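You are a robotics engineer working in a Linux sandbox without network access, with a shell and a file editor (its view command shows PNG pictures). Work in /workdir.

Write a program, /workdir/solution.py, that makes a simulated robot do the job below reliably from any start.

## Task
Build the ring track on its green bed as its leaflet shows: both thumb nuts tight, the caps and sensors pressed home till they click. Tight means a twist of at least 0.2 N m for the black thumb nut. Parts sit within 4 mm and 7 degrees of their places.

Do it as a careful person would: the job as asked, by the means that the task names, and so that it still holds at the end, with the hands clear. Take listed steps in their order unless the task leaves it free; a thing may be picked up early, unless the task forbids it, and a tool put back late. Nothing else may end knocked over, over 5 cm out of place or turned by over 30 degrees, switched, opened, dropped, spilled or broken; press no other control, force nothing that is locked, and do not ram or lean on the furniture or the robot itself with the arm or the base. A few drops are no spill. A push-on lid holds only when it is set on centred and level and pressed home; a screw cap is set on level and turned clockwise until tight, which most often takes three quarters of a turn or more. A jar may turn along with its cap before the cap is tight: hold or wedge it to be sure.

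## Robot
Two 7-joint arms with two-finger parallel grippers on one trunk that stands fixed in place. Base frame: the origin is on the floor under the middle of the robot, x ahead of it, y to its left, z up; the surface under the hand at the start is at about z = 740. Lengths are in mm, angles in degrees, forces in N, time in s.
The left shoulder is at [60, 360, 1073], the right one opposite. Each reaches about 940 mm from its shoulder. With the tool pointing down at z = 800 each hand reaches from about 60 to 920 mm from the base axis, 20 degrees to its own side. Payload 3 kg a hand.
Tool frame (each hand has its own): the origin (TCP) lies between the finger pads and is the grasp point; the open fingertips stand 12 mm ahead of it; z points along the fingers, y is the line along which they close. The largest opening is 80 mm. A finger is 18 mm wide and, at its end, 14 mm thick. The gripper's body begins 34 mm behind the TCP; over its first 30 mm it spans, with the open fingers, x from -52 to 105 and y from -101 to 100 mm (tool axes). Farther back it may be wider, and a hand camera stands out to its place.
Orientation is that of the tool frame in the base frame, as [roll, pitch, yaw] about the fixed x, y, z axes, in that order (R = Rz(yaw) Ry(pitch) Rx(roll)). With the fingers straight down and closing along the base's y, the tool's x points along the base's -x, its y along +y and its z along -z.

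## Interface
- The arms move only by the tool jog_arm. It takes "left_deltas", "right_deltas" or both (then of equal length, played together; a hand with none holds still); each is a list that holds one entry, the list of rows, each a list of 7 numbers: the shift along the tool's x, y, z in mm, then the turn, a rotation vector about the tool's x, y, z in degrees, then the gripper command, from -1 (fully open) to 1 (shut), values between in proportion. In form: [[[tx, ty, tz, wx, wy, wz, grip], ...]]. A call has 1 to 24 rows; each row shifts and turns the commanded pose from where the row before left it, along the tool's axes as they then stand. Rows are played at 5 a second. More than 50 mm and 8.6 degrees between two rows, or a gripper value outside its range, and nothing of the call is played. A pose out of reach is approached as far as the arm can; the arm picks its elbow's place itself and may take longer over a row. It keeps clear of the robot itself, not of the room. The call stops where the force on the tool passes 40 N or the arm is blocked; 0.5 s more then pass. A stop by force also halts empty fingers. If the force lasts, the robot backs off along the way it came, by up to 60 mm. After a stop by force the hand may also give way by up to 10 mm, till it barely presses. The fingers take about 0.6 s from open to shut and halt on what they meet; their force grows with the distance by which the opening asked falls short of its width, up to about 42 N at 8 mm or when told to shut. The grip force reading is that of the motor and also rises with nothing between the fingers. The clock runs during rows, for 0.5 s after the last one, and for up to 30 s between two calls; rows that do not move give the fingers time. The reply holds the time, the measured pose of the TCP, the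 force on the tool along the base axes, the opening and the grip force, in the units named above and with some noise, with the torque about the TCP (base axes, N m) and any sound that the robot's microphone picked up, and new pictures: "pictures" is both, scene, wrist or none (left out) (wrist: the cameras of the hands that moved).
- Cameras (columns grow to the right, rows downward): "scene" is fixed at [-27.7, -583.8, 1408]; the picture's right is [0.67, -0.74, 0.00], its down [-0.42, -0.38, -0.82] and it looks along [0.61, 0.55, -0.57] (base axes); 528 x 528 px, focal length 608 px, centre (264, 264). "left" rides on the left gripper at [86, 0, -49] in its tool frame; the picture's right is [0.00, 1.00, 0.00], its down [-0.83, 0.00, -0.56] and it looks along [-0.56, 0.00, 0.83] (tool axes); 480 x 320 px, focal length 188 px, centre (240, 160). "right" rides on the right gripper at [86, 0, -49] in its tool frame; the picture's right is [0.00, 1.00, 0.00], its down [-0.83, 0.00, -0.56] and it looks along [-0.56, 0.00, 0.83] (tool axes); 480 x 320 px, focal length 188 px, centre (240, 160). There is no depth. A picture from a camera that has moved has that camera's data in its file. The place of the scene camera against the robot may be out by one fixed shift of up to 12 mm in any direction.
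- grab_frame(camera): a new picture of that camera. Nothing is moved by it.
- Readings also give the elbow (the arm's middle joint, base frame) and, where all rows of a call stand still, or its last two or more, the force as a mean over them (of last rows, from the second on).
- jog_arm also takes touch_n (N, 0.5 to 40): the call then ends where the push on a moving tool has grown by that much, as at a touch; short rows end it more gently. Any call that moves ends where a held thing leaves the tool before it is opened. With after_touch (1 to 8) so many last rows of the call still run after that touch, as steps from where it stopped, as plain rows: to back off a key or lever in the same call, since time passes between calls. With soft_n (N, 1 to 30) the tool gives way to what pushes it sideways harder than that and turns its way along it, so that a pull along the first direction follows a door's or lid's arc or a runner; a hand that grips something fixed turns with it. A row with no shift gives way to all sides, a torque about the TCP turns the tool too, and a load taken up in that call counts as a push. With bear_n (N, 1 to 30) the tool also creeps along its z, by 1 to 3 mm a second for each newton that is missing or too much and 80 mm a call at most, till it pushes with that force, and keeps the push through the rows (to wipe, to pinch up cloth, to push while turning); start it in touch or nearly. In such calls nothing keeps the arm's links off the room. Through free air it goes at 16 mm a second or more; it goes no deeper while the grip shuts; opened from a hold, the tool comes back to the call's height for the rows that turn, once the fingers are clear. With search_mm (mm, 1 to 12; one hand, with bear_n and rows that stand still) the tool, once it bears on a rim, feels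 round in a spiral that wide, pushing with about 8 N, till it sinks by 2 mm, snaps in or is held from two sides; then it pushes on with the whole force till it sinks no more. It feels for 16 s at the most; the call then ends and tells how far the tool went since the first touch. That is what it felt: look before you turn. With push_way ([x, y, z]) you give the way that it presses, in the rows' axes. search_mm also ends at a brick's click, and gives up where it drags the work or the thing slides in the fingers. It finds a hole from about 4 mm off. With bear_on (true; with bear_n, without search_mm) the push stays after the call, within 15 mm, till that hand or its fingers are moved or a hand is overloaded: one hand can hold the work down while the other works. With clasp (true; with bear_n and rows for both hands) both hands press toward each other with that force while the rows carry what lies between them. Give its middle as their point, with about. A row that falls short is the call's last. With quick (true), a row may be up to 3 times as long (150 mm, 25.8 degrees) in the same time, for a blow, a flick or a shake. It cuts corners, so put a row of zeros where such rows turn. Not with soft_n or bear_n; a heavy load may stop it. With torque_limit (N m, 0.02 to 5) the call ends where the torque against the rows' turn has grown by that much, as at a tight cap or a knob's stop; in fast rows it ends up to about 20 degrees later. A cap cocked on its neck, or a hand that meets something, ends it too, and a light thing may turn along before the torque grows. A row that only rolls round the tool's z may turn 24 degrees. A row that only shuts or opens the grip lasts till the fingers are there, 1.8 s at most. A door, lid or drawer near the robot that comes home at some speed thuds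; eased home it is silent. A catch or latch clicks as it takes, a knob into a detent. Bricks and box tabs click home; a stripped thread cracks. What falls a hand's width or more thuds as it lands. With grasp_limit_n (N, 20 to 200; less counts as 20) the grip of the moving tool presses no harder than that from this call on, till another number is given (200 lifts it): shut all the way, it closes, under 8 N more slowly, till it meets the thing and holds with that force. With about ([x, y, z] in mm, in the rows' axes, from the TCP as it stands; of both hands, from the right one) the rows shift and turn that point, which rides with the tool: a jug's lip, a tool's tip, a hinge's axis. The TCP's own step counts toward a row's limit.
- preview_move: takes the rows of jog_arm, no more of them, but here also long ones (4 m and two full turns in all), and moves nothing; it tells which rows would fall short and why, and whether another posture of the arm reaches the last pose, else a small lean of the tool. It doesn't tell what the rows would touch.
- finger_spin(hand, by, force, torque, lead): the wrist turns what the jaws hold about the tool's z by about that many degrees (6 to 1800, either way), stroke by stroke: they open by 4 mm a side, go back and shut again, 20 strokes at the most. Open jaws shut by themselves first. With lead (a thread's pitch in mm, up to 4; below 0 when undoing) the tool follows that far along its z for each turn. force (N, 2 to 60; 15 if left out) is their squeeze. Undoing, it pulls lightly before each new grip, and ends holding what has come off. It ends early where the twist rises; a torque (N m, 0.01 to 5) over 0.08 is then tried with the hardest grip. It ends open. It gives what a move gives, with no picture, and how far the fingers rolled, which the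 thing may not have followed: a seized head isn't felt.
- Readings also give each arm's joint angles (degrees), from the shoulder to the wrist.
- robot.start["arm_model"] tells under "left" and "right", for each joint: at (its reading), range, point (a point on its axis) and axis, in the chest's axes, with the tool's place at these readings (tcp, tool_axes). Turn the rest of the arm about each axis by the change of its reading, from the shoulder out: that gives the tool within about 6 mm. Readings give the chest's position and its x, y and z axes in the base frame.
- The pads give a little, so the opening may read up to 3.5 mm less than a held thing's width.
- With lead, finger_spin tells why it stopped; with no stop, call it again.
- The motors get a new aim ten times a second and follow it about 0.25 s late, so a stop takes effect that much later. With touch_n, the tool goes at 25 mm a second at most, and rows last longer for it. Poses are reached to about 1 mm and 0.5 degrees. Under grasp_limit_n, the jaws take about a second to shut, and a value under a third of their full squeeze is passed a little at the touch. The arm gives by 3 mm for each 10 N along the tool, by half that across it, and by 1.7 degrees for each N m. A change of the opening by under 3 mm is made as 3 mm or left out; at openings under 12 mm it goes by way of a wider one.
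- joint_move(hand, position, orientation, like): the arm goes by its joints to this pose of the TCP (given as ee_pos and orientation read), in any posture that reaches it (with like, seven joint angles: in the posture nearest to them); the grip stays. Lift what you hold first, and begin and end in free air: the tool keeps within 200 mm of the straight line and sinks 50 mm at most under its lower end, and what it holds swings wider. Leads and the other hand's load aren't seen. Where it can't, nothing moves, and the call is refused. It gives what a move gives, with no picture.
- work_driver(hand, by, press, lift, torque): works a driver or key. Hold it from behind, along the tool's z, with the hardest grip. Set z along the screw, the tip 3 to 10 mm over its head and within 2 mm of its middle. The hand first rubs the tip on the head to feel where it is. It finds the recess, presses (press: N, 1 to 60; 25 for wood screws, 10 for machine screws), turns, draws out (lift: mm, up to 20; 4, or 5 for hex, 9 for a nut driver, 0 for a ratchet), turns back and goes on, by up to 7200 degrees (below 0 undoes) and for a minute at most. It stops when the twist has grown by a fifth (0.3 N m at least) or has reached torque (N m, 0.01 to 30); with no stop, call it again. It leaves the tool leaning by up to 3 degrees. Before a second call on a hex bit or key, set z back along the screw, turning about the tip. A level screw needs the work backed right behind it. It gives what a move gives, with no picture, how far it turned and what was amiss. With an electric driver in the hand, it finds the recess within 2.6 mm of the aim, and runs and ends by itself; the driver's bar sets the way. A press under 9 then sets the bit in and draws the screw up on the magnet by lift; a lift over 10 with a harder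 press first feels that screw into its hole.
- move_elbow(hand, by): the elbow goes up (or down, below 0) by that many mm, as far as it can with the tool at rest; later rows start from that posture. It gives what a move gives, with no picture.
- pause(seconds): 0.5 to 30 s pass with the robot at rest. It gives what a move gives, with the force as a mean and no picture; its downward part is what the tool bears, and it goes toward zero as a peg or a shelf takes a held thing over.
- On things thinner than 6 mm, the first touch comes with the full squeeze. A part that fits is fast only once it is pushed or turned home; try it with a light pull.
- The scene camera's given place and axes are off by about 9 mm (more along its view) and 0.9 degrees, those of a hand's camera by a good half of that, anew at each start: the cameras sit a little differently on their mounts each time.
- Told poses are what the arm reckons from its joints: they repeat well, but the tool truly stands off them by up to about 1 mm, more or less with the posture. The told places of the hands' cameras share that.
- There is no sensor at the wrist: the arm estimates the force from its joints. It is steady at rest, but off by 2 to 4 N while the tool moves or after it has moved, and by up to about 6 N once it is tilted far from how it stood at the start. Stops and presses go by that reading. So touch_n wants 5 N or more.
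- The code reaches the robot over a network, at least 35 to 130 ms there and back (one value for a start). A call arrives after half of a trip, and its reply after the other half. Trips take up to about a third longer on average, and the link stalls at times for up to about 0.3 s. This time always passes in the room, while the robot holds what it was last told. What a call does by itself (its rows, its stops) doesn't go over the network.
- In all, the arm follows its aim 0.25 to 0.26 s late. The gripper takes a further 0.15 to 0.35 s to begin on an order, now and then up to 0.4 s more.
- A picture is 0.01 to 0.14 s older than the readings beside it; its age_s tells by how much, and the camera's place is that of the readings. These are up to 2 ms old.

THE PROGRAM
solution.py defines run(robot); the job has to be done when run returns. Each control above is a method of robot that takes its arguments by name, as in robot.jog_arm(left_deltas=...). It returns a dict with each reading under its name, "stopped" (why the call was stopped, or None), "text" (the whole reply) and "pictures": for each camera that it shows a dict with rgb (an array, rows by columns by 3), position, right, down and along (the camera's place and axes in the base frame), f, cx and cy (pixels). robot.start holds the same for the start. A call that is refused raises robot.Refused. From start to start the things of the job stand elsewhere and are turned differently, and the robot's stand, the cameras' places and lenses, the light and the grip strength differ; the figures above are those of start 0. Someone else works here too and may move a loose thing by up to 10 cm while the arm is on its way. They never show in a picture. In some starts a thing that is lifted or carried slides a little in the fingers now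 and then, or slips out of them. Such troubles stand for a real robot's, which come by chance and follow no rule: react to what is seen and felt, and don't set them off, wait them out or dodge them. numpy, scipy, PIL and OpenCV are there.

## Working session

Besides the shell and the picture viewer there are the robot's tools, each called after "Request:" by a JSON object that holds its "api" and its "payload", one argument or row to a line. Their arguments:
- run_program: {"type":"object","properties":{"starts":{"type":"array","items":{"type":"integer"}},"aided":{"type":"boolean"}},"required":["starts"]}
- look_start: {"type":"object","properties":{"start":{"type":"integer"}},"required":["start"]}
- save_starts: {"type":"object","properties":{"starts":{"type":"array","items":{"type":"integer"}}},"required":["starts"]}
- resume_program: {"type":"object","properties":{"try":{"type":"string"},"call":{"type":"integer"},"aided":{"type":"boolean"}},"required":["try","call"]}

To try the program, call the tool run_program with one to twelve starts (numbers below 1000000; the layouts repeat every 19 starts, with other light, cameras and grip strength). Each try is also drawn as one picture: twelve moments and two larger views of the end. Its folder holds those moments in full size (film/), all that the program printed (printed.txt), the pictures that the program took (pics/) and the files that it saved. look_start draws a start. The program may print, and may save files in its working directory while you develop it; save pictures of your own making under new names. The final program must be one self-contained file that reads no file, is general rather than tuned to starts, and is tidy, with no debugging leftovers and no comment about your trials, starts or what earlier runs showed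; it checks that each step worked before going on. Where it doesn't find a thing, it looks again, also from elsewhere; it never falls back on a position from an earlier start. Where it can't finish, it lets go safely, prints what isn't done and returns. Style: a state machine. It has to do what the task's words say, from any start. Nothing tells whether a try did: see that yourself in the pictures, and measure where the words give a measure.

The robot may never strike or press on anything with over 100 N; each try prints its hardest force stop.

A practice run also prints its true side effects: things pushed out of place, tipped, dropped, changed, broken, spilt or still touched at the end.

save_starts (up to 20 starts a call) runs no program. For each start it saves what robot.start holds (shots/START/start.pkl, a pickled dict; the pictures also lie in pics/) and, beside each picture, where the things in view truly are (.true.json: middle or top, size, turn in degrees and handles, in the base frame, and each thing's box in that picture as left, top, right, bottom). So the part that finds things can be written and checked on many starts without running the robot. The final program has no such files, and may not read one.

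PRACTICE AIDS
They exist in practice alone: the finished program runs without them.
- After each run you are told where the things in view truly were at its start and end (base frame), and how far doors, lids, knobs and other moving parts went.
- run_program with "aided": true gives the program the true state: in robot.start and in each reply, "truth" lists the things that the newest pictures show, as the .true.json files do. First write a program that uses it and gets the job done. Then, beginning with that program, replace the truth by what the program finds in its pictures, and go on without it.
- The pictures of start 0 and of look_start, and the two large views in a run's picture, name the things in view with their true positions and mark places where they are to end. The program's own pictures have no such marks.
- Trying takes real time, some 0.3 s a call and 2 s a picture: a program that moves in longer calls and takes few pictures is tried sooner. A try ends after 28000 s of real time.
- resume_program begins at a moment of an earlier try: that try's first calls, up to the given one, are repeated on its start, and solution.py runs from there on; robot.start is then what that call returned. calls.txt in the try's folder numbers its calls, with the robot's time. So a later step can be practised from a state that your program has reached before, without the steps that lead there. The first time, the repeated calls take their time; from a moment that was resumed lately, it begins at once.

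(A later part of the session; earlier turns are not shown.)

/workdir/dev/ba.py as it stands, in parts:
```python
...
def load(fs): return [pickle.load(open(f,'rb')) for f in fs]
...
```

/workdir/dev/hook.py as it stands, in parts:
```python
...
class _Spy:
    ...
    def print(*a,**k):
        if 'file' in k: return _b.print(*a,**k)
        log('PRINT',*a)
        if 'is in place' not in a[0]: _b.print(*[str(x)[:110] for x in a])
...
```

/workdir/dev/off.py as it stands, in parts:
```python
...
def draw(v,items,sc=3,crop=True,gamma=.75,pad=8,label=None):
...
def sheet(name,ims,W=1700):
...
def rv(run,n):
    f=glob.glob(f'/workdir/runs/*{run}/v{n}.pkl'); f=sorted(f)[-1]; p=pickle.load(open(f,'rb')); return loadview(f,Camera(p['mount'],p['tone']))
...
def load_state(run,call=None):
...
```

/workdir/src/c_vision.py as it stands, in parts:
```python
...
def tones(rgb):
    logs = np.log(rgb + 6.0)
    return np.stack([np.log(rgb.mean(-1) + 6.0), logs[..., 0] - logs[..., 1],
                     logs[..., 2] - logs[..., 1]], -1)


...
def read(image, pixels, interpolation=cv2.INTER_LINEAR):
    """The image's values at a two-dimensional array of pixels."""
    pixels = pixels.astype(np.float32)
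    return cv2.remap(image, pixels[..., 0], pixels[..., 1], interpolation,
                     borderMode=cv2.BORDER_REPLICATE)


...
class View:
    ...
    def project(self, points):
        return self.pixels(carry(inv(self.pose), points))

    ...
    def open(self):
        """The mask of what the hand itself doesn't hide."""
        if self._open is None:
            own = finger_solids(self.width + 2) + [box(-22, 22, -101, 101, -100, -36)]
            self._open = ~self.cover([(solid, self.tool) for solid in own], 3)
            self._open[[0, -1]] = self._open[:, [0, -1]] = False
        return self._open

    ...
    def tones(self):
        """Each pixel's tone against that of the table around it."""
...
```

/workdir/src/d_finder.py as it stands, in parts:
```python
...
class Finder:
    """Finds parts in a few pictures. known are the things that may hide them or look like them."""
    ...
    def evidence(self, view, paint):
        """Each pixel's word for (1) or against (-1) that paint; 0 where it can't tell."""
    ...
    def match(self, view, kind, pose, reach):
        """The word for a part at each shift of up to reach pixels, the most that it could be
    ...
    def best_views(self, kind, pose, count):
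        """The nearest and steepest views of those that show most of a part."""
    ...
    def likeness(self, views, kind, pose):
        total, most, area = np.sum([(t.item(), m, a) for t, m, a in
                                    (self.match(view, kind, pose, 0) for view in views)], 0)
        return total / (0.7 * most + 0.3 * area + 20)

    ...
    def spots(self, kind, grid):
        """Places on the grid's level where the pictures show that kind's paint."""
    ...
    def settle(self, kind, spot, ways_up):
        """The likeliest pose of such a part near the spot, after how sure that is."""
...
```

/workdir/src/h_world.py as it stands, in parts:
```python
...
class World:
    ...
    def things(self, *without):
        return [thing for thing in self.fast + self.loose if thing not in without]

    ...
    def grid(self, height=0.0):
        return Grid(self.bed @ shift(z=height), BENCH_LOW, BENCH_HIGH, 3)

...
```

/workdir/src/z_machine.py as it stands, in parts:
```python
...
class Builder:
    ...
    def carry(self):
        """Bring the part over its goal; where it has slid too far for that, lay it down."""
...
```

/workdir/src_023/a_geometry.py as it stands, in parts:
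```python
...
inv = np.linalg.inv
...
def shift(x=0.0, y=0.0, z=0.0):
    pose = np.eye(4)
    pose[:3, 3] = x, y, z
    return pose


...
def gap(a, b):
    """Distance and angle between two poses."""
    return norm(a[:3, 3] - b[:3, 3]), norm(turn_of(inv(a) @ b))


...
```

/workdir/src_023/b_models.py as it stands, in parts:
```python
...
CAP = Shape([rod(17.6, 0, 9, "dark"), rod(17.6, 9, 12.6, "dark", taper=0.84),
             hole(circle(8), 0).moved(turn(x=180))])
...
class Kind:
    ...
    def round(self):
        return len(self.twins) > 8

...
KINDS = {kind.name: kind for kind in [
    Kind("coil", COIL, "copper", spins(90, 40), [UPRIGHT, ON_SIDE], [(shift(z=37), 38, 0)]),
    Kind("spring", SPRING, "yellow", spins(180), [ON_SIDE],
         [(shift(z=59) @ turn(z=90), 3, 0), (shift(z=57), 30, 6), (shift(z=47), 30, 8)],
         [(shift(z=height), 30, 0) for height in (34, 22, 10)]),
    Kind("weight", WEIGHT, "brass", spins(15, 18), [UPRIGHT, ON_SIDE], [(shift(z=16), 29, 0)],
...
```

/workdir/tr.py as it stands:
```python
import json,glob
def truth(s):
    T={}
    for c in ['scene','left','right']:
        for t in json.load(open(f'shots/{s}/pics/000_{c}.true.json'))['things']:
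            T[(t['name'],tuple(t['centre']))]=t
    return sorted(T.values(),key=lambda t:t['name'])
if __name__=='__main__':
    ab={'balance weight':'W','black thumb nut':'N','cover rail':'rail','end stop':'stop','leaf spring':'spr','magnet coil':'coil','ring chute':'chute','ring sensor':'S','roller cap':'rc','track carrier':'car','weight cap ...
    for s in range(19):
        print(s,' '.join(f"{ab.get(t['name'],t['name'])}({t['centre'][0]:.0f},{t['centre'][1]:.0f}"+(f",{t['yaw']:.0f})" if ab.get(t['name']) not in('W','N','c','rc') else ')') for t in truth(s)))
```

Request:
{"api": "run_program", "payload": {
  "starts": [116,119,121,129,130,131,132],
  "aided": true
}}

```text
start 116: the program ran to its end; ended at 1117 s after 469 calls; force stops 0; side effects: none; picture: runs/024_start116/film.png
truly, at the start (base frame, mm): leaf spring middle [424.0, -36.0, 780.0], turned -90.0 degrees; leaf spring middle [472.0, -40.0, 780.0], turned -90.0 degrees; magnet coil middle [591.0, 55.0, 760.0], turned 154.0 degrees; balance weight middle [468.0, -103.0, 749.0], turned -162.0 degrees; balance weight middle [351.0, -117.0, 749.0], turned -76.0 degrees; track carrier middle [588.0, 296.0, 768.0], turned -61.0 degrees; ring chute middle [370.0, 118.0, 750.0], turned -123.0 degrees; cover rail middle [414.0, 350.0, 744.0], turned -157.0 degrees; end stop middle [573.0, -127.0, 747.0], turned -47.0 degrees; weight cap middle [552.0, -210.0, 746.0], turned -27.0 degrees; weight cap middle [417.0, -118.0, 746.0], turned 87.0 degrees; black thumb nut middle [701.0, -196.0, 749.0], turned 11.0 degrees; black thumb nut middle [429.0, -182.0, 749.0], turned -172.0 degrees; ring sensor middle [301.0, -168.0, 748.0], turned 49.0 degrees; ring sensor middle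 [375.0, -216.0, 748.0], turned 27.0 degrees; ring track leaflet middle [756.0, 140.0, 873.0], turned -90.0 degrees
truly, at the end (base frame, mm): leaf spring middle [494.0, 87.0, 797.0], turned -90.0 degrees; leaf spring middle [494.0, 193.0, 797.0], turned -90.0 degrees; magnet coil middle [494.0, 140.0, 780.0], turned -180.0 degrees; balance weight middle [494.0, 46.0, 769.0], turned 58.0 degrees; balance weight middle [494.0, 234.0, 769.0], turned 23.0 degrees; track carrier middle [495.0, 132.0, 843.0], turned -90.0 degrees; ring chute middle [495.0, 129.0, 854.0], turned -90.0 degrees; cover rail middle [494.0, 139.0, 858.0], turned -90.0 degrees; end stop middle [494.0, 32.0, 860.0], turned -90.0 degrees; weight cap middle [494.0, 46.0, 786.0], turned 39.0 degrees; weight cap middle [494.0, 234.0, 786.0], turned 72.0 degrees; black thumb nut middle [505.0, 168.0, 871.0], turned 42.0 degrees; black thumb nut middle [505.0, 96.0, 871.0], turned -145.0 degrees; ring sensor middle [486.0, 61.0, 871.0], turned 60.0 degrees; ring sensor middle [487.0, 218.0, 871.0], turned 15.0 degrees; thrust washer middle [359.0, -414.0, 744.0], turned -90.0 degrees
lift: the left arm was stopped: stopped in row 4 (left hand): the held thing left the tool; the commanded pose
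The ring track is built.

start 119: the program ran to its end; ended at 1044 s after 458 calls; force stops 0; side effects: none; picture: runs/024_start119/film.png
truly, at the start (base frame, mm): leaf spring middle [524.0, -36.0, 780.0], turned -90.0 degrees; leaf spring middle [572.0, -40.0, 780.0], turned -90.0 degrees; magnet coil middle [645.0, -85.0, 760.0], turned -20.0 degrees; balance weight middle [578.0, -188.0, 749.0], turned 89.0 degrees; balance weight middle [714.0, 144.0, 749.0], turned -24.0 degrees; track carrier middle [496.0, 112.0, 768.0], turned -111.0 degrees; ring chute middle [567.0, 329.0, 750.0], turned 23.0 degrees; cover rail middle [579.0, 455.0, 744.0], turned -177.0 degrees; end stop middle [548.0, -103.0, 747.0], turned -150.0 degrees; weight cap middle [459.0, -108.0, 746.0], turned -109.0 degrees; weight cap middle [736.0, -178.0, 746.0], turned 7.0 degrees; black thumb nut middle [682.0, 57.0, 749.0], turned -75.0 degrees; black thumb nut middle [632.0, -187.0, 749.0], turned 138.0 degrees; ring sensor middle [717.0, -9.0, 748.0], turned 135.0 degrees; ring sensor middle [714.0, -61.0, 748.0], turned 17.0 degrees; roller cap middle [529.0, -267.0, 746.0], turned -90.0 degrees
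truly, at the end (base frame, mm): leaf spring middle [594.0, 87.0, 797.0], turned -90.0 degrees; leaf spring middle [594.0, 193.0, 797.0], turned -90.0 degrees; magnet coil middle [594.0, 140.0, 780.0], turned -90.0 degrees; balance weight middle [594.0, 46.0, 769.0], turned -132.0 degrees; balance weight middle [594.0, 234.0, 769.0], turned 36.0 degrees; track carrier middle [595.0, 132.0, 843.0], turned -90.0 degrees; ring chute middle [594.0, 129.0, 854.0], turned -90.0 degrees; cover rail middle [594.0, 138.0, 858.0], turned -90.0 degrees; end stop middle [595.0, 32.0, 860.0], turned -90.0 degrees; weight cap middle [594.0, 234.0, 786.0], turned -128.0 degrees; weight cap middle [594.0, 46.0, 786.0], turned 58.0 degrees; black thumb nut middle [605.0, 168.0, 871.0], turned 90.0 degrees; black thumb nut middle [605.0, 96.0, 871.0], turned 159.0 degrees; ring sensor middle [586.0, 217.0, 871.0], turned 12.0 degrees; ring sensor middle [586.0, 60.0, 871.0], turned -89.0 degrees; thrust washer middle [459.0, -414.0, 744.0], turned -90.0 degrees
The ring track is built.

start 121: the program ran to its end; ended at 1172 s after 519 calls; force stops 0; side effects: none; picture: runs/024_start121/film.png
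truly, at the start (base frame, mm): leaf spring middle [574.0, -186.0, 780.0], turned -90.0 degrees; leaf spring middle [622.0, -190.0, 780.0], turned -90.0 degrees; magnet coil middle [562.0, -6.0, 760.0], turned 61.0 degrees; balance weight middle [722.0, -23.0, 749.0], turned 39.0 degrees; balance weight middle [592.0, -323.0, 749.0], turned -75.0 degrees; track carrier middle [680.0, 159.0, 768.0], turned 166.0 degrees; ring chute middle [725.0, 244.0, 750.0], turned -179.0 degrees; cover rail middle [653.0, 310.0, 744.0], turned -3.0 degrees; end stop middle [504.0, -318.0, 747.0], turned -38.0 degrees; weight cap middle [503.0, -151.0, 746.0], turned -107.0 degrees; weight cap middle [512.0, -100.0, 746.0], turned 57.0 degrees; black thumb nut middle [700.0, -227.0, 749.0], turned 174.0 degrees; black thumb nut middle [479.0, -195.0, 749.0], turned 79.0 degrees; ring sensor middle [611.0, -399.0, 748.0], turned 92.0 degrees; ring sensor middle [695.0, -393.0, 748.0], turned 79.0 degrees; bending roller middle [509.0, -427.0, 747.0], turned -90.0 degrees
truly, at the end (base frame, mm): leaf spring middle [644.0, -63.0, 797.0], turned -90.0 degrees; leaf spring middle [644.0, 43.0, 797.0], turned -90.0 degrees; magnet coil middle [644.0, -10.0, 780.0], turned -180.0 degrees; balance weight middle [644.0, -104.0, 769.0], turned 106.0 degrees; balance weight middle [644.0, 84.0, 769.0], turned -28.0 degrees; track carrier middle [644.0, -18.0, 843.0], turned -90.0 degrees; ring chute middle [644.0, -21.0, 854.0], turned -90.0 degrees; cover rail middle [644.0, -12.0, 858.0], turned -90.0 degrees; end stop middle [644.0, -118.0, 860.0], turned 90.0 degrees; weight cap middle [644.0, 84.0, 786.0], turned -63.0 degrees; weight cap middle [644.0, -104.0, 786.0], turned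 101.0 degrees; black thumb nut middle [654.0, -54.0, 871.0], turned 101.0 degrees; black thumb nut middle [654.0, 18.0, 871.0], turned 103.0 degrees; ring sensor middle [637.0, -90.0, 871.0], turned -44.0 degrees; ring sensor middle [636.0, 67.0, 871.0], turned 135.0 degrees; ring track leaflet middle [906.0, -10.0, 873.0], turned -90.0 degrees
carry: the right arm was stopped: stopped in row 5 (right hand): the held thing left the tool; the commanded p
The ring track is built.

start 129: the program ran to its end; ended at 1081 s after 476 calls; force stops 0; side effects: none; picture: runs/024_start129/film.png
truly, at the start (base frame, mm): leaf spring middle [574.0, -186.0, 780.0], turned -90.0 degrees; leaf spring middle [622.0, -190.0, 780.0], turned -90.0 degrees; magnet coil middle [562.0, 8.0, 760.0], turned -167.0 degrees; balance weight middle [681.0, -290.0, 749.0], turned 84.0 degrees; balance weight middle [580.0, -257.0, 749.0], turned 117.0 degrees; track carrier middle [667.0, 156.0, 768.0], turned -164.0 degrees; ring chute middle [644.0, 233.0, 750.0], turned 0.0 degrees; cover rail middle [636.0, 300.0, 744.0], turned 4.0 degrees; end stop middle [502.0, -52.0, 747.0], turned 82.0 degrees; weight cap middle [518.0, -200.0, 746.0], turned -165.0 degrees; weight cap middle [534.0, -367.0, 746.0], turned 170.0 degrees; black thumb nut middle [559.0, -71.0, 749.0], turned -114.0 degrees; black thumb nut middle [740.0, -116.0, 749.0], turned 132.0 degrees; ring sensor middle [628.0, -368.0, 748.0], turned 10.0 degrees; ring sensor middle [503.0, -2.0, 748.0], turned 146.0 degrees; bending roller middle [509.0, -427.0, 747.0], turned -90.0 degrees
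truly, at the end (base frame, mm): leaf spring middle [644.0, -63.0, 797.0], turned -90.0 degrees; leaf spring middle [644.0, 43.0, 797.0], turned -90.0 degrees; magnet coil middle [644.0, -10.0, 780.0], turned -91.0 degrees; balance weight middle [644.0, 84.0, 769.0], turned 131.0 degrees; balance weight middle [644.0, -104.0, 769.0], turned -8.0 degrees; track carrier middle [645.0, -18.0, 843.0], turned -90.0 degrees; ring chute middle [644.0, -21.0, 854.0], turned -90.0 degrees; cover rail middle [644.0, -11.0, 858.0], turned -90.0 degrees; end stop middle [645.0, -118.0, 860.0], turned -90.0 degrees; weight cap middle [644.0, 84.0, 786.0], turned 151.0 degrees; weight cap middle [644.0, -104.0, 786.0], turned -131.0 degrees; black thumb nut middle [654.0, 18.0, 871.0], turned -110.0 degrees; black thumb nut middle [655.0, -54.0, 871.0], turned 10.0 degrees; ring sensor middle [636.0, 67.0, 871.0], turned 153.0 degrees; ring sensor middle [636.0, -90.0, 871.0], turned -64.0 degrees; ring track leaflet middle [906.0, -10.0, 873.0], turned -90.0 degrees
lift: the left arm was stopped: stopped in row 4 (left hand): the held thing left the tool; the commanded pose
carry: the right arm was stopped: stopped in row 4 (right hand): the held thing left the tool; the commanded p
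The ring track is built.

start 130: the program ran to its end; ended at 1064 s after 444 calls; force stops 0; side effects: none; picture: runs/024_start130/film.png
truly, at the start (base frame, mm): leaf spring middle [524.0, -136.0, 780.0], turned -90.0 degrees; leaf spring middle [572.0, -140.0, 780.0], turned -90.0 degrees; magnet coil middle [612.0, -225.0, 760.0], turned 172.0 degrees; balance weight middle [805.0, -279.0, 749.0], turned 119.0 degrees; balance weight middle [420.0, 9.0, 749.0], turned 7.0 degrees; track carrier middle [440.0, 160.0, 768.0], turned 107.0 degrees; ring chute middle [569.0, 294.0, 750.0], turned 0.0 degrees; cover rail middle [611.0, 360.0, 744.0], turned 4.0 degrees; end stop middle [748.0, -244.0, 747.0], turned 9.0 degrees; weight cap middle [492.0, 14.0, 746.0], turned 36.0 degrees; weight cap middle [764.0, -195.0, 746.0], turned 97.0 degrees; black thumb nut middle [553.0, -279.0, 749.0], turned 114.0 degrees; black thumb nut middle [512.0, 67.0, 749.0], turned 164.0 degrees; ring sensor middle [716.0, -115.0, 748.0], turned 62.0 degrees; ring sensor middle [400.0, -279.0, 748.0], turned -107.0 degrees; roller cap middle [529.0, -367.0, 746.0], turned -90.0 degrees
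truly, at the end (base frame, mm): leaf spring middle [594.0, -13.0, 797.0], turned -90.0 degrees; leaf spring middle [594.0, 93.0, 797.0], turned -90.0 degrees; magnet coil middle [594.0, 40.0, 780.0], turned -90.0 degrees; balance weight middle [594.0, -54.0, 769.0], turned -79.0 degrees; balance weight middle [594.0, 134.0, 769.0], turned 94.0 degrees; track carrier middle [594.0, 32.0, 843.0], turned -90.0 degrees; ring chute middle [594.0, 30.0, 854.0], turned -90.0 degrees; cover rail middle [595.0, 39.0, 858.0], turned -90.0 degrees; end stop middle [595.0, -67.0, 860.0], turned 89.0 degrees; weight cap middle [594.0, 134.0, 786.0], turned -8.0 degrees; weight cap middle [594.0, -54.0, 786.0], turned 132.0 degrees; black thumb nut middle [605.0, -4.0, 871.0], turned 124.0 degrees; black thumb nut middle [604.0, 68.0, 871.0], turned 173.0 degrees; ring sensor middle [587.0, -40.0, 871.0], turned -42.0 degrees; ring sensor middle [587.0, 117.0, 871.0], turned 45.0 degrees; ring track leaflet middle [847.0, 57.0, 873.0], turned -90.0 degrees
The ring track is built.

start 131: the program ran to its end; ended at 973 s after 423 calls; force stops 0; side effects: none; picture: runs/024_start131/film.png
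truly, at the start (base frame, mm): leaf spring middle [574.0, -186.0, 780.0], turned -90.0 degrees; leaf spring middle [622.0, -190.0, 780.0], turned -90.0 degrees; magnet coil middle [488.0, -20.0, 760.0], turned -137.0 degrees; balance weight middle [746.0, -59.0, 749.0], turned 112.0 degrees; balance weight middle [754.0, -179.0, 749.0], turned 0.0 degrees; track carrier middle [635.0, 152.0, 768.0], turned -15.0 degrees; ring chute middle [665.0, 237.0, 750.0], turned -4.0 degrees; cover rail middle [634.0, 311.0, 744.0], turned 2.0 degrees; end stop middle [782.0, -422.0, 747.0], turned -86.0 degrees; weight cap middle [470.0, -236.0, 746.0], turned 146.0 degrees; weight cap middle [527.0, -156.0, 746.0], turned 164.0 degrees; black thumb nut middle [751.0, 70.0, 749.0], turned 161.0 degrees; black thumb nut middle [513.0, -290.0, 749.0], turned -144.0 degrees; ring sensor middle [606.0, -327.0, 748.0], turned 115.0 degrees; ring sensor middle [629.0, -288.0, 748.0], turned -117.0 degrees; bending roller middle [509.0, -427.0, 747.0], turned -90.0 degrees
truly, at the end (base frame, mm): leaf spring middle [644.0, -63.0, 797.0], turned -90.0 degrees; leaf spring middle [644.0, 43.0, 797.0], turned -90.0 degrees; magnet coil middle [644.0, -10.0, 780.0], turned -90.0 degrees; balance weight middle [644.0, -104.0, 769.0], turned -114.0 degrees; balance weight middle [644.0, 84.0, 769.0], turned 74.0 degrees; track carrier middle [644.0, -18.0, 843.0], turned -90.0 degrees; ring chute middle [644.0, -21.0, 854.0], turned -90.0 degrees; cover rail middle [644.0, -11.0, 858.0], turned -90.0 degrees; end stop middle [644.0, -117.0, 860.0], turned 90.0 degrees; weight cap middle [644.0, -104.0, 786.0], turned -156.0 degrees; weight cap middle [644.0, 84.0, 786.0], turned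 -166.0 degrees; black thumb nut middle [655.0, -54.0, 871.0], turned -175.0 degrees; black thumb nut middle [654.0, 18.0, 871.0], turned -133.0 degrees; ring sensor middle [637.0, -90.0, 871.0], turned -75.0 degrees; ring sensor middle [636.0, 67.0, 871.0], turned 136.0 degrees; ring track leaflet middle [906.0, -10.0, 873.0], turned -90.0 degrees
The ring track is built.

start 132: the program ran to its end; ended at 2002 s after 903 calls; force stops 0; side effects: none; picture: runs/024_start132/film.png
truly, at the start (base frame, mm): leaf spring middle [474.0, -186.0, 780.0], turned -90.0 degrees; leaf spring middle [522.0, -190.0, 780.0], turned -90.0 degrees; magnet coil middle [400.0, -233.0, 760.0], turned 7.0 degrees; balance weight middle [434.0, -19.0, 749.0], turned -131.0 degrees; balance weight middle [584.0, -233.0, 749.0], turned 54.0 degrees; track carrier middle [414.0, 71.0, 768.0], turned 168.0 degrees; ring chute middle [453.0, 185.0, 750.0], turned -2.0 degrees; cover rail middle [525.0, 304.0, 744.0], turned 5.0 degrees; end stop middle [665.0, -339.0, 747.0], turned -87.0 degrees; weight cap middle [382.0, -2.0, 746.0], turned -77.0 degrees; weight cap middle [477.0, -382.0, 746.0], turned 99.0 degrees; black thumb nut middle [458.0, -231.0, 749.0], turned -104.0 degrees; black thumb nut middle [522.0, -351.0, 749.0], turned 34.0 degrees; ring sensor middle [574.0, 122.0, 748.0], turned 98.0 degrees; ring sensor middle [412.0, -325.0, 748.0], turned -18.0 degrees; roller cap middle [479.0, -417.0, 746.0], turned -90.0 degrees
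truly, at the end (base frame, mm): leaf spring middle [544.0, -63.0, 797.0], turned -90.0 degrees; leaf spring middle [544.0, 43.0, 797.0], turned -90.0 degrees; magnet coil middle [544.0, -10.0, 780.0], turned 90.0 degrees; balance weight middle [544.0, -104.0, 769.0], turned -158.0 degrees; balance weight middle [544.0, 84.0, 769.0], turned 25.0 degrees; track carrier middle [543.0, -18.0, 843.0], turned -90.0 degrees; ring chute middle [543.0, -20.0, 854.0], turned -90.0 degrees; cover rail middle [543.0, -12.0, 858.0], turned -90.0 degrees; end stop middle [543.0, -117.0, 860.0], turned -90.0 degrees; weight cap middle [544.0, 84.0, 786.0], turned -48.0 degrees; weight cap middle [544.0, -104.0, 786.0], turned 83.0 degrees; black thumb nut middle [553.0, 18.0, 871.0], turned -13.0 degrees; black thumb nut middle [553.0, -54.0, 871.0], turned 46.0 degrees; ring sensor middle [574.0, 122.0, 748.0], turned 98.0 degrees; ring sensor middle [535.0, 67.0, 871.0], turned 41.0 degrees; bending roller middle [409.0, -427.0, 747.0], turned -90.0 degrees
carry: the left arm was stopped: stopped in row 4 (left hand): the held thing left the tool; the commanded pos
Giving up: too many tries to take a part
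Not done: right sensor
```

```bash
cd /workdir; python dev/brief.py 024 | cut -c1-2200
```

```text
024_start116 SLIP @lift right weight call 150 | found weight[251 -41 15] tilt90 | weight [251 -41 15] ASIDE to [274.5 7.8] left cost 9.4 | found weight[274 -2 15] tilt90 | weight [274 -2 15] ASIDE to [272.3 0 ] right cost 20.4 | found weight[269 2 9] tilt0 | The ring track is built. @finish None call 467 | spins 1000 900 235! 1010 900 262! 

024_start119 sensor [150 123 8] ASIDE to [-35.7 -188.2] left cost 15.8 | found sensor[-51 -181 8] tilt90 | approach->search right cap call 213 | found cap[263 64 6] tilt0 | sensor [201 119 8] ASIDE to [290 26.5] right cost 8.8 | found sensor[290 11 8] tilt90 | The ring track is built. @finish None call 456 | spins 1130 900 132! 1010 900 227! 

024_start121 SLIP @carry right weight call 148 | found weight[16 54 15] tilt90 | weight [16 54 15] ASIDE to [-2.2 -164.5] right cost 15.4 | grasp->search right weight call 172 | found weight[-8 57 15] tilt90 | weight [-8 57 15] ASIDE to [-5.5 -152.2] left cost 15.7 | found weight[-10 -160 15] tilt90 | weight [-10 -160 15] ASIDE to [-10 -157.7] right cost 20.2 | found weight[-11 -162 9] tilt0 | insert stop call 432 | sensor [389 -34 8] ASIDE to [293.5 -30 ] right cost 9.8 | found sensor[310 -34 8] tilt90 | The ring track is built. @finish None call 517 | spins 1010 900 209! 1020 900 209! 

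024_start129 approach->search coil call 56 | found coil[-112 -85 20] tilt0 | SLIP @lift carrier call 234 | found carrier[-166 25 27] tilt0 | SLIP @carry stop call 369 | found stop[212 -190 7] tilt0 | sensor [-9 -140 8] ASIDE to [-8.3 -145.7] right cost 12.2 | found sensor[-2 -158 8] tilt90 | The ring track is built. @finish None call 474 | spins 1130 900 110! 1010 900 234! 

024_start130 sensor [155 121 8] ASIDE to [108.2 -95.7] right cost 13.3 | found sensor[96 -109 8] tilt90 | found carrier[-80 -180 27] tilt0 | The ring track is built. @finish None call 442 | spins 1140 900 134! 1010 900 262! 

024_start131 approach->search left spring call 77 | found spring[181 -24 40] tilt3 | approach->search left cap call 181 | found cap[100 -89 6] tilt0 | The ring track is built. @finish None call 420 | spins 1000 900 255! 1130 900 87! 

024_start132 survey missing ['cap'] | survey->search coil call 49 | found cap[-208 -121 -6] tilt33 | approach->search left spring call 99 | found spring[180 -22 40] tilt3 | approach->search right weight call 177 | found chute[-195 -91 10] tilt0 | chute [-195 -91 10] ASIDE to [-220 0] left cost 1.5 | found chute[-220 0 10] tilt0 missing ['cap'] | search->search right cap call 250 | found chute[-220 0 10] tilt0 missing ['cap'] | search->search right cap call 256 | found chute[-220 0 10] tilt0 missing ['cap'] | choose->search right cap call 277 | found cap[372 -66 6] tilt0 | SLIP @carry rail call 377 | found rail[-250 -57 4] tilt0 | sensor [315 -132 8] final left cost 15.5 UNREACH | sensor [-131 30 8] ASIDE to [-210 -3.5] left cost 19.5 | approach->search right sensor call 516 | found sensor[-132 30 8] tilt90 | sensor [-132 30 8] ASIDE to [-210 -3.5] left cost 19.7 | approach->search right sensor call 529 | found sensor[-132 29 8] tilt90 | sensor [-132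 29 8] ASIDE to [-210 -3.5] left cost 19.5 | approach->search right sensor call 542 | found sensor[-132 30 8] tilt90 | sensor [-132 30 8] ASIDE to [-210 -3.5] left cost 19.6 | approach->search right sensor call 555 | found sensor[-132 29 8] tilt90 | sensor [-132 29 8] ASIDE to [-210 -3.5] left cost 19.6 | approach->search right sensor call 568 | found sensor[-132 29 8] tilt90 | sensor [-132 29 8] ASIDE to [-210 -3.5] left cost 19.6 | approach->search right sensor call 581 | found sensor[-132 30 8] tilt90 | sensor [-132 30 8] ASIDE to [-210 -3.5] left cost 19.6 | approach->search right sensor call 594 | found sensor[-132 30 8] tilt90 | sensor [-132 30 8] ASIDE to [-210 -3.5] left cost 19.6 | approach->search right sensor call 607 | found sensor[-132 29 8] tilt90 | sensor [-132 29 8] ASIDE to [-210 -3.5] left cost 19.7 | approach->search right sensor call 620 | found sensor[-132 30 8] tilt90 | sensor [-132 30 8] ASIDE to [-210 -3.5] left cost 19.5 | approach->search right sensor call 633 | found sensor[-132 30 8] tilt90 | sensor [-132 30 8] ASIDE to [-210 -3.5] left cost 19.6 | approach->search right sensor call 646 | found sensor[-132 30 8] tilt90 | sensor [-132 30 8] ASIDE to [-210 -3.5] left cost 19.6 | approach->sea
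```

```bash
cd /workdir && L=runs/024_start132/log.txt; grep -n "call 50[0-9]\|call 51[0-9]" $L | head; awk '/STATE choose right sensor/{c++} c==1' $L | head -40 | cut -c1-200; echo ....; awk '/STATE choose left spring/{c++} c==1' $L | head -16 | cut -c1-200;  awk '/STATE choose left spring/{c++} c==1' runs/024_start131/log.txt | head -14 | cut -c1-200; grep "follow spring" runs/024*/log.txt | cut -c1-120 | awk '{printf "%s %s; ", substr($1,15,3), $3}'
```

```text
962:STATE check left sensor call 505
970:STATE choose right sensor call 508
972:STATE approach right sensor call 510
983:STATE search right sensor call 516
STATE choose right sensor call 508
plan sensor [-131.   30.    8.] ASIDE to [-210.    -3.5] left cost 19.5 leans 30 30 [ 8.8 -0.  10. ]  5s
STATE approach right sensor call 510
   #511 jog l t1119 [478.2 111.8 895.1] F [-0.7 -0.4  0.2] w 30.2
   #512 jog l t1120 [572.9 128.6 830.4] F [ 0.7  0.4 -0.8] w 30.2
   #513 jog l t1122 [573.3 128.4 830.7] F [ 0.6 -0.2 -0.8] w 30.2
   #514 jog l t1122 [573.3 128.4 830.8] F [ 0.4 -0.4 -0.7] w 30.2
   view 186
follow sensor 0.54 [-0.  -0.  -1.4  0.9  0.   0. ]
   #515 jog l t1124 [573.  129.8 786.6] F [ 0.  -0.9 -0.6] w 30.2
   #516 jog l t1124 [573.  129.7 786.8] F [ 0.  -1.  -0.6] w 30.2
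   view 187
follow sensor 0.43 [ 0.2 -0.1 -0.  -0.3  0.   0. ]
STATE search right sensor call 516
   #517 jog l t1128 [554.5 183.3 920.3] F [1.  0.5 0.4] w 79.6
   #518 jog l t1129 [554.4 183.5 920.2] F [1.  0.6 0.5] w 79.6
   view 188
   #519 jog l t1130 [554.   63.  920.2] F [-0.5  0.9 -0.6] w 79.6
   #520 jog l t1131 [554.3  63.3 920.4] F [-0.2  0.4  0.1] w 79.6
   view 189
   #521 jog l t1133 [644.7 124.2 920.7] F [ 0.8 -0.1  0.8] w 79.6
   #522 jog l t1133 [644.3 123.7 920.7] F [0.7 0.4 0.8] w 79.6
   view 190
follow sensor 0.19 [ 1.7  0.1  0.1 -0.   0.1 -0. ]
found sensor[-132.   30.    8.] tilt90 missing [] clutter 8s
....
STATE choose left spring call 94
plan spring [179. -22.  40.] final right cost 0.4 leans 2 12 [ 0. -0. 59.]  0s
STATE approach left spring call 96
   #97 jog r t166 [ 522.6 -188.6  880.8] F [0.  2.3 0.9] w 17.4
   #98 jog r t167 [ 522.4 -188.5  880.6] F [-0.1  2.3  0.9] w 17.4
   #99 jog r t168 [ 522.4 -188.5  880.6] F [-0.2  2.3  0.9] w 17.4
   view 41
follow spring 0.30 [-1.4  0.   0.  -0.   1.8 -0.7]
STATE search left spring call 99
   #100 jog r t169 [ 503.1 -128.7  920.9] F [-1.   1.2  0. ] w 79.8
   #101 jog r t170 [ 503.1 -128.6  920.6] F [-1.   1.5 -0.2] w 79.8
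   view 42
   #102 jog r t171 [ 503.  -248.8  920.9] F [-0.1  1.  -1.3] w 79.8
   #103 jog r t172 [ 503.  -248.7  920.9] F [-0.1  1.  -1.6] w 79.8
   view 43
   #104 jog r t173 [ 592.5 -188.2  921.2] F [-0.6  0.1 -1.7] w 79.8
STATE choose left spring call 72
plan spring [181. -24.  40.] final right cost 0.4 leans 2 12 [ 0.  0. 59.]  0s
STATE approach left spring call 74
   #75 jog r t129 [ 622.4 -188.3  882. ] F [ 2.1  0.1 -1.1] w 16.8
   #76 jog r t130 [ 622.4 -188.2  881.9] F [ 2.  0. -1.] w 16.8
   #77 jog r t130 [ 622.4 -188.2  881.9] F [ 2.   0.1 -1.1] w 16.8
   view 31
follow spring 0.30 [ 1.1 -0.  -0.  -0.  -0.1 -0.5]
STATE search left spring call 77
   #78 jog r t132 [ 601.  -128.7  921.2] F [ 1.4 -1.3 -0.6] w 80.1
   #79 jog r t133 [ 601.  -128.7  921.1] F [ 1.4 -1.2 -0.6] w 80.1
   view 32
   #80 jog r t135 [ 601.5 -248.7  921. ] F [1.6 0.  0.1] w 80.1
   #81 jog r t135 [ 601.6 -248.5  921. ] F [ 1.6 -0.1  0. ] w 80.1
116 0.65; 116 0.64; 116 0.70; 116 0.67; 116 0.56; 116 0.66; 119 0.71; 119 0.74; 119 0.69; 119 0.70; 119 0.67; 119 0.73; 121 0.77; 121 0.69; 121 0.53; 121 0.73; 121 0.75; 121 0.79; 129 0.70; 129 0.62; 129 0.39; 129 0.48; 129 0.65; 129 0.69; 130 0.72; 130 0.74; 130 0.60; 130 0.60; 130 0.58; 130 0.61; 131 0.69; 131 0.61; 131 0.30; 131 -0.11; 131 0.70; 131 0.80; 131 0.76; 131 0.63; 131 0.68; 132 0.69; 132 0.59; 132 0.30; 132 -0.19; 132 0.79; 132 0.69; 132 0.70; 132 0.71; 132 0.64; 
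```

View /workdir/runs/024_start132/film.png

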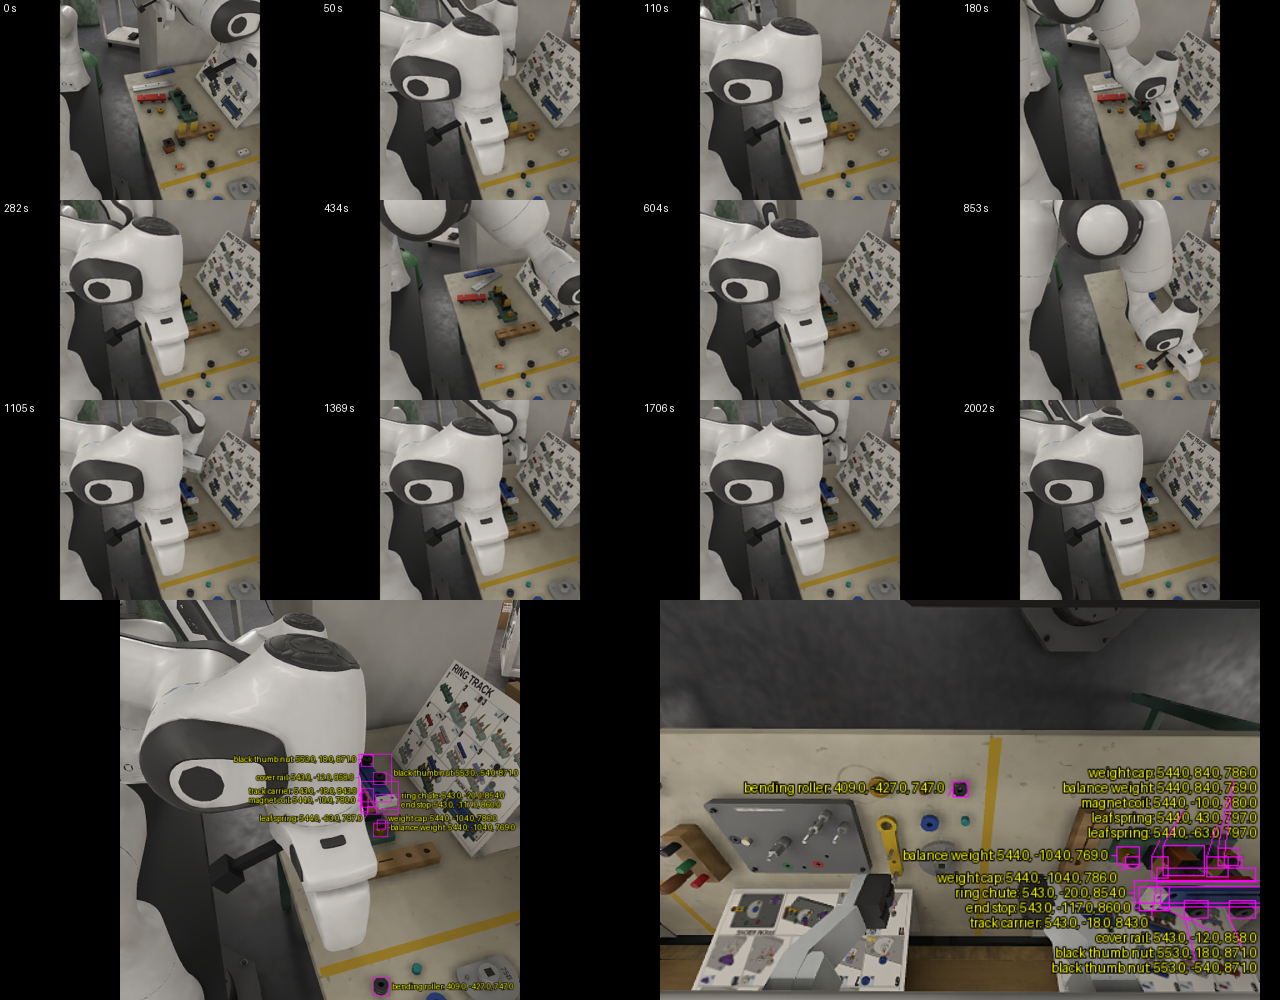

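```bash
cd /workdir && cat dev/rec.py; cat > /tmp/a.py <<'EOF'
exec(open('/workdir/dev/off.py').read())
ims=[]
for run,ns in (('024_start132',(186,187,41)),('024_start131',(31,))):
    rec=pickle.load(open(f'runs/{run}/rec.pkl','rb'))
    for n in ns:
        v=rv(run,n); it=[(KINDS[k].shape,P) for m,k,P in rec if m==str(n)]
        ims.append(draw(v,it,sc=2 if n>100 else 5,pad=70 if n>100 else 15))
        k,P=[(k,P) for m,k,P in rec if m==str(n)][0]
        w,*_=load_state(run,508 if n>100 else 94 if n==41 else 72)
        t=min(w.loose,key=lambda t:gap(t.pose,P)[0]); F=Finder([v],w.things(t))
        print(n,F.likeness([v],KINDS[k],P),[np.round(x,1) for x in F.match(v,KINDS[k],P,0)])
sheet('a',ims)
EOF
python /tmp/a.py
```

```text
import sys
exec(open('/workdir/dev/off.py').read())
run=sys.argv[1]; a,b=int(sys.argv[2]),int(sys.argv[3]); sc=float(sys.argv[4]) if len(sys.argv)>4 else 3
d=sorted(glob.glob(f'runs/*{run}'))[-1]; R=pickle.load(open(d+'/rec.pkl','rb')); ims=[]
for n in range(a,b+1):
    it={k:(KINDS[k].shape,T) for m,k,T in R if m==str(n)}
    try: v=rv(d.split('/')[-1],n)
    except IndexError: break
    ims.append(draw(v,list(it.values()),sc,crop=bool(it) and len(sys.argv)<6,pad=12))
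sheet('rec',ims)
186 0.30866745681498703 [array([[267.6]], dtype=float32), np.int64(847), np.int64(847)]
187 -0.14241484903786844 [array([[-106.8]], dtype=float32), np.int64(680), np.int64(846)]
41 0.10095175062921904 [array([[27.1]], dtype=float32), np.int64(229), np.int64(294)]
31 0.061746348069830315 [array([[18.8]], dtype=float32), np.int64(272), np.int64(314)]
```

View /workdir/v/a.png

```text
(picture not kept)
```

```bash
cd /workdir && grep -n "forget_moved\|wary" src/*.py && cat > /tmp/a.py <<'EOF'
exec(open('/workdir/dev/off.py').read())
run='024_start132'
w,arms,steps,pl=load_state(run,49)
V=[rv(run,n) for n in range(13,23)]
F=Finder(V,w.things())
P=shift(477,-382,740)
print([carry(inv(w.bed),s[:3,3]).round()[:2] for s in F.spots(KINDS['cap'],w.grid())])
for k in('cap','roller','nut'):
    s,p=F.settle(KINDS[k],P,KINDS[k].ways_up[:1]); print(k,s,None if p is None else p[:3,3])
bv=F.best_views(KINDS['cap'],P,3)
print([F.likeness([v],KINDS['cap'],P) for v in bv])
for v in bv:
    q=v.project(np.array([477,-382,750.])).astype(int); print(v.name,v.tones[q[1],q[0]])
sheet('a',[draw(v,[(CAP,P)],5,pad=25) for v in bv])
EOF
python /tmp/a.py
```

```text
src/h_world.py:49:    def forget_moved(self, views):
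src/z_machine.py:212:        self.lose(*world.forget_moved(views))
src/z_machine.py:262:        wary = self.attempt("take a part", 30) % 3 < 2
src/z_machine.py:278:            moved = wary and self.world.forget_moved(views[-1:])
[array([ 418., -135.]), array([373., -69.]), array([460.,  42.]), array([-206., -129.]), array([-116.,   21.]), array([-203.,  -57.])]
cap 0.5064299251498342 [ 478.43 -382.57  740.  ]
roller -1.0 None
nut -1.0 None
[np.float64(0.25818795596852023), np.float64(0.24019820114661908), np.float64(0.19909655410075874)]
v19 [-1.26 -0.03  0.11]
v18 [-0.96 -0.03  0.1 ]
v17 [-0.61 -0.02  0.11]
```

View /workdir/v/a.png

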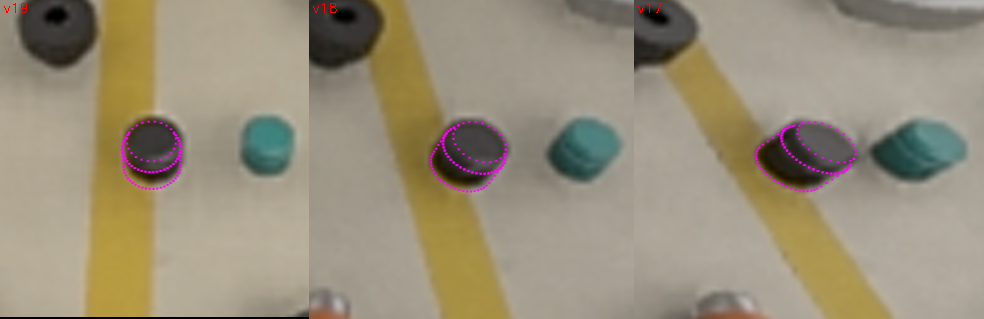

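```bash
cd /workdir && cat > /tmp/a.py <<'EOF'
exec(open('/workdir/dev/off.py').read())
run='024_start132'
w,arms,steps,pl=load_state(run,49)
v=rv(run,19); F=Finder([v],w.things())
q=v.project(np.array([478,-382,746.])).astype(int)
sl=np.s_[q[1]-8:q[1]+9:2,q[0]-8:q[0]+9:2]
np.set_printoptions(precision=2)
for c in range(3): print(v.tones[sl][...,c])
print(F.evidence(v,'dark')[sl]); print(v.camera.table_tone)
print(F.match(v,KINDS['cap'],shift(478.4,-382.6,740),0))
EOF
python /tmp/a.py
```

```text
[[-0.02 -0.04 -0.04 -0.02 -0.15 -0.3  -0.31 -0.3  -0.3 ]
 [-0.07 -0.07 -0.09 -0.33 -0.66 -0.46 -0.32 -0.35 -0.34]
 [-0.09 -0.13 -0.95 -1.57 -1.7  -1.69 -0.96 -0.38 -0.37]
 [-0.1  -0.42 -1.17 -0.95 -1.   -1.39 -1.44 -0.49 -0.43]
 [-0.11 -0.46 -0.83 -1.04 -1.18 -1.26 -1.24 -0.51 -0.45]
 [-0.07 -0.48 -1.2  -1.26 -1.24 -1.26 -1.3  -0.55 -0.43]
 [-0.05 -0.29 -1.29 -1.25 -1.23 -1.27 -1.31 -0.47 -0.41]
 [-0.03  0.01 -0.49 -1.1  -1.31 -1.15 -0.57 -0.37 -0.39]
 [ 0.02  0.02  0.07  0.04 -0.14 -0.24 -0.28 -0.33 -0.34]]
[[ 0.    0.01  0.01  0.02  0.09  0.14  0.15  0.14  0.14]
 [ 0.    0.    0.    0.02  0.1   0.12  0.12  0.14  0.14]
 [ 0.01  0.    0.01  0.06  0.12  0.2   0.17  0.13  0.14]
 [-0.   -0.   -0.   -0.02 -0.03  0.06  0.16  0.12  0.14]
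 [-0.   -0.01 -0.02 -0.04 -0.04 -0.02  0.07  0.1   0.15]
 [-0.01 -0.   -0.01 -0.03 -0.04 -0.04  0.05  0.11  0.14]
 [-0.01 -0.    0.02 -0.02 -0.02  0.01  0.12  0.12  0.14]
 [ 0.   -0.    0.01  0.03  0.1   0.15  0.12  0.13  0.14]
 [-0.    0.   -0.    0.    0.07  0.12  0.14  0.15  0.14]]
[[-0.01 -0.    0.   -0.02 -0.3  -0.76 -0.83 -0.81 -0.81]
 [-0.    0.01  0.02 -0.01 -0.34 -0.6  -0.67 -0.81 -0.82]
 [ 0.01  0.02 -0.06 -0.09 -0.28 -0.86 -0.9  -0.7  -0.82]
 [ 0.01  0.01  0.02  0.1   0.09 -0.02 -0.74 -0.62 -0.83]
 [ 0.01  0.02  0.08  0.1   0.09  0.09 -0.2  -0.51 -0.8 ]
 [ 0.01  0.02  0.07  0.11  0.11  0.12 -0.14 -0.52 -0.79]
 [ 0.    0.03  0.01  0.1   0.1   0.05 -0.43 -0.6  -0.83]
 [ 0.    0.03  0.01 -0.01 -0.21 -0.54 -0.58 -0.77 -0.9 ]
 [ 0.    0.    0.02  0.01 -0.25 -0.61 -0.77 -0.88 -0.9 ]]
[[-1.   -1.   -1.   -1.   -0.4  -0.4  -0.4  -0.4  -0.4 ]
 [-1.   -1.   -1.   -1.   -0.4  -0.4  -0.4  -0.4  -0.4 ]
 [-1.   -1.    0.12  1.   -0.4  -0.4  -0.4  -0.4  -0.4 ]
 [-1.   -0.8   0.81  1.    1.    1.   -0.4  -0.4  -0.4 ]
 [-1.   -0.18  1.    1.    1.    1.    0.28 -0.4  -0.4 ]
 [-1.   -0.4   1.    1.    1.    1.    1.   -0.4  -0.4 ]
 [-1.   -0.77  1.    1.    1.    1.   -0.4  -0.4  -0.4 ]
 [-1.   -1.   -0.85  0.58  0.09 -0.4  -0.4  -0.4  -0.4 ]
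 [-1.   -1.   -1.   -1.   -0.4  -0.4  -0.4  -0.4  -0.4 ]]
[ 4.61  0.07 -0.17]
(array([[46.04]], dtype=float32), np.int64(149), np.int64(149))
```

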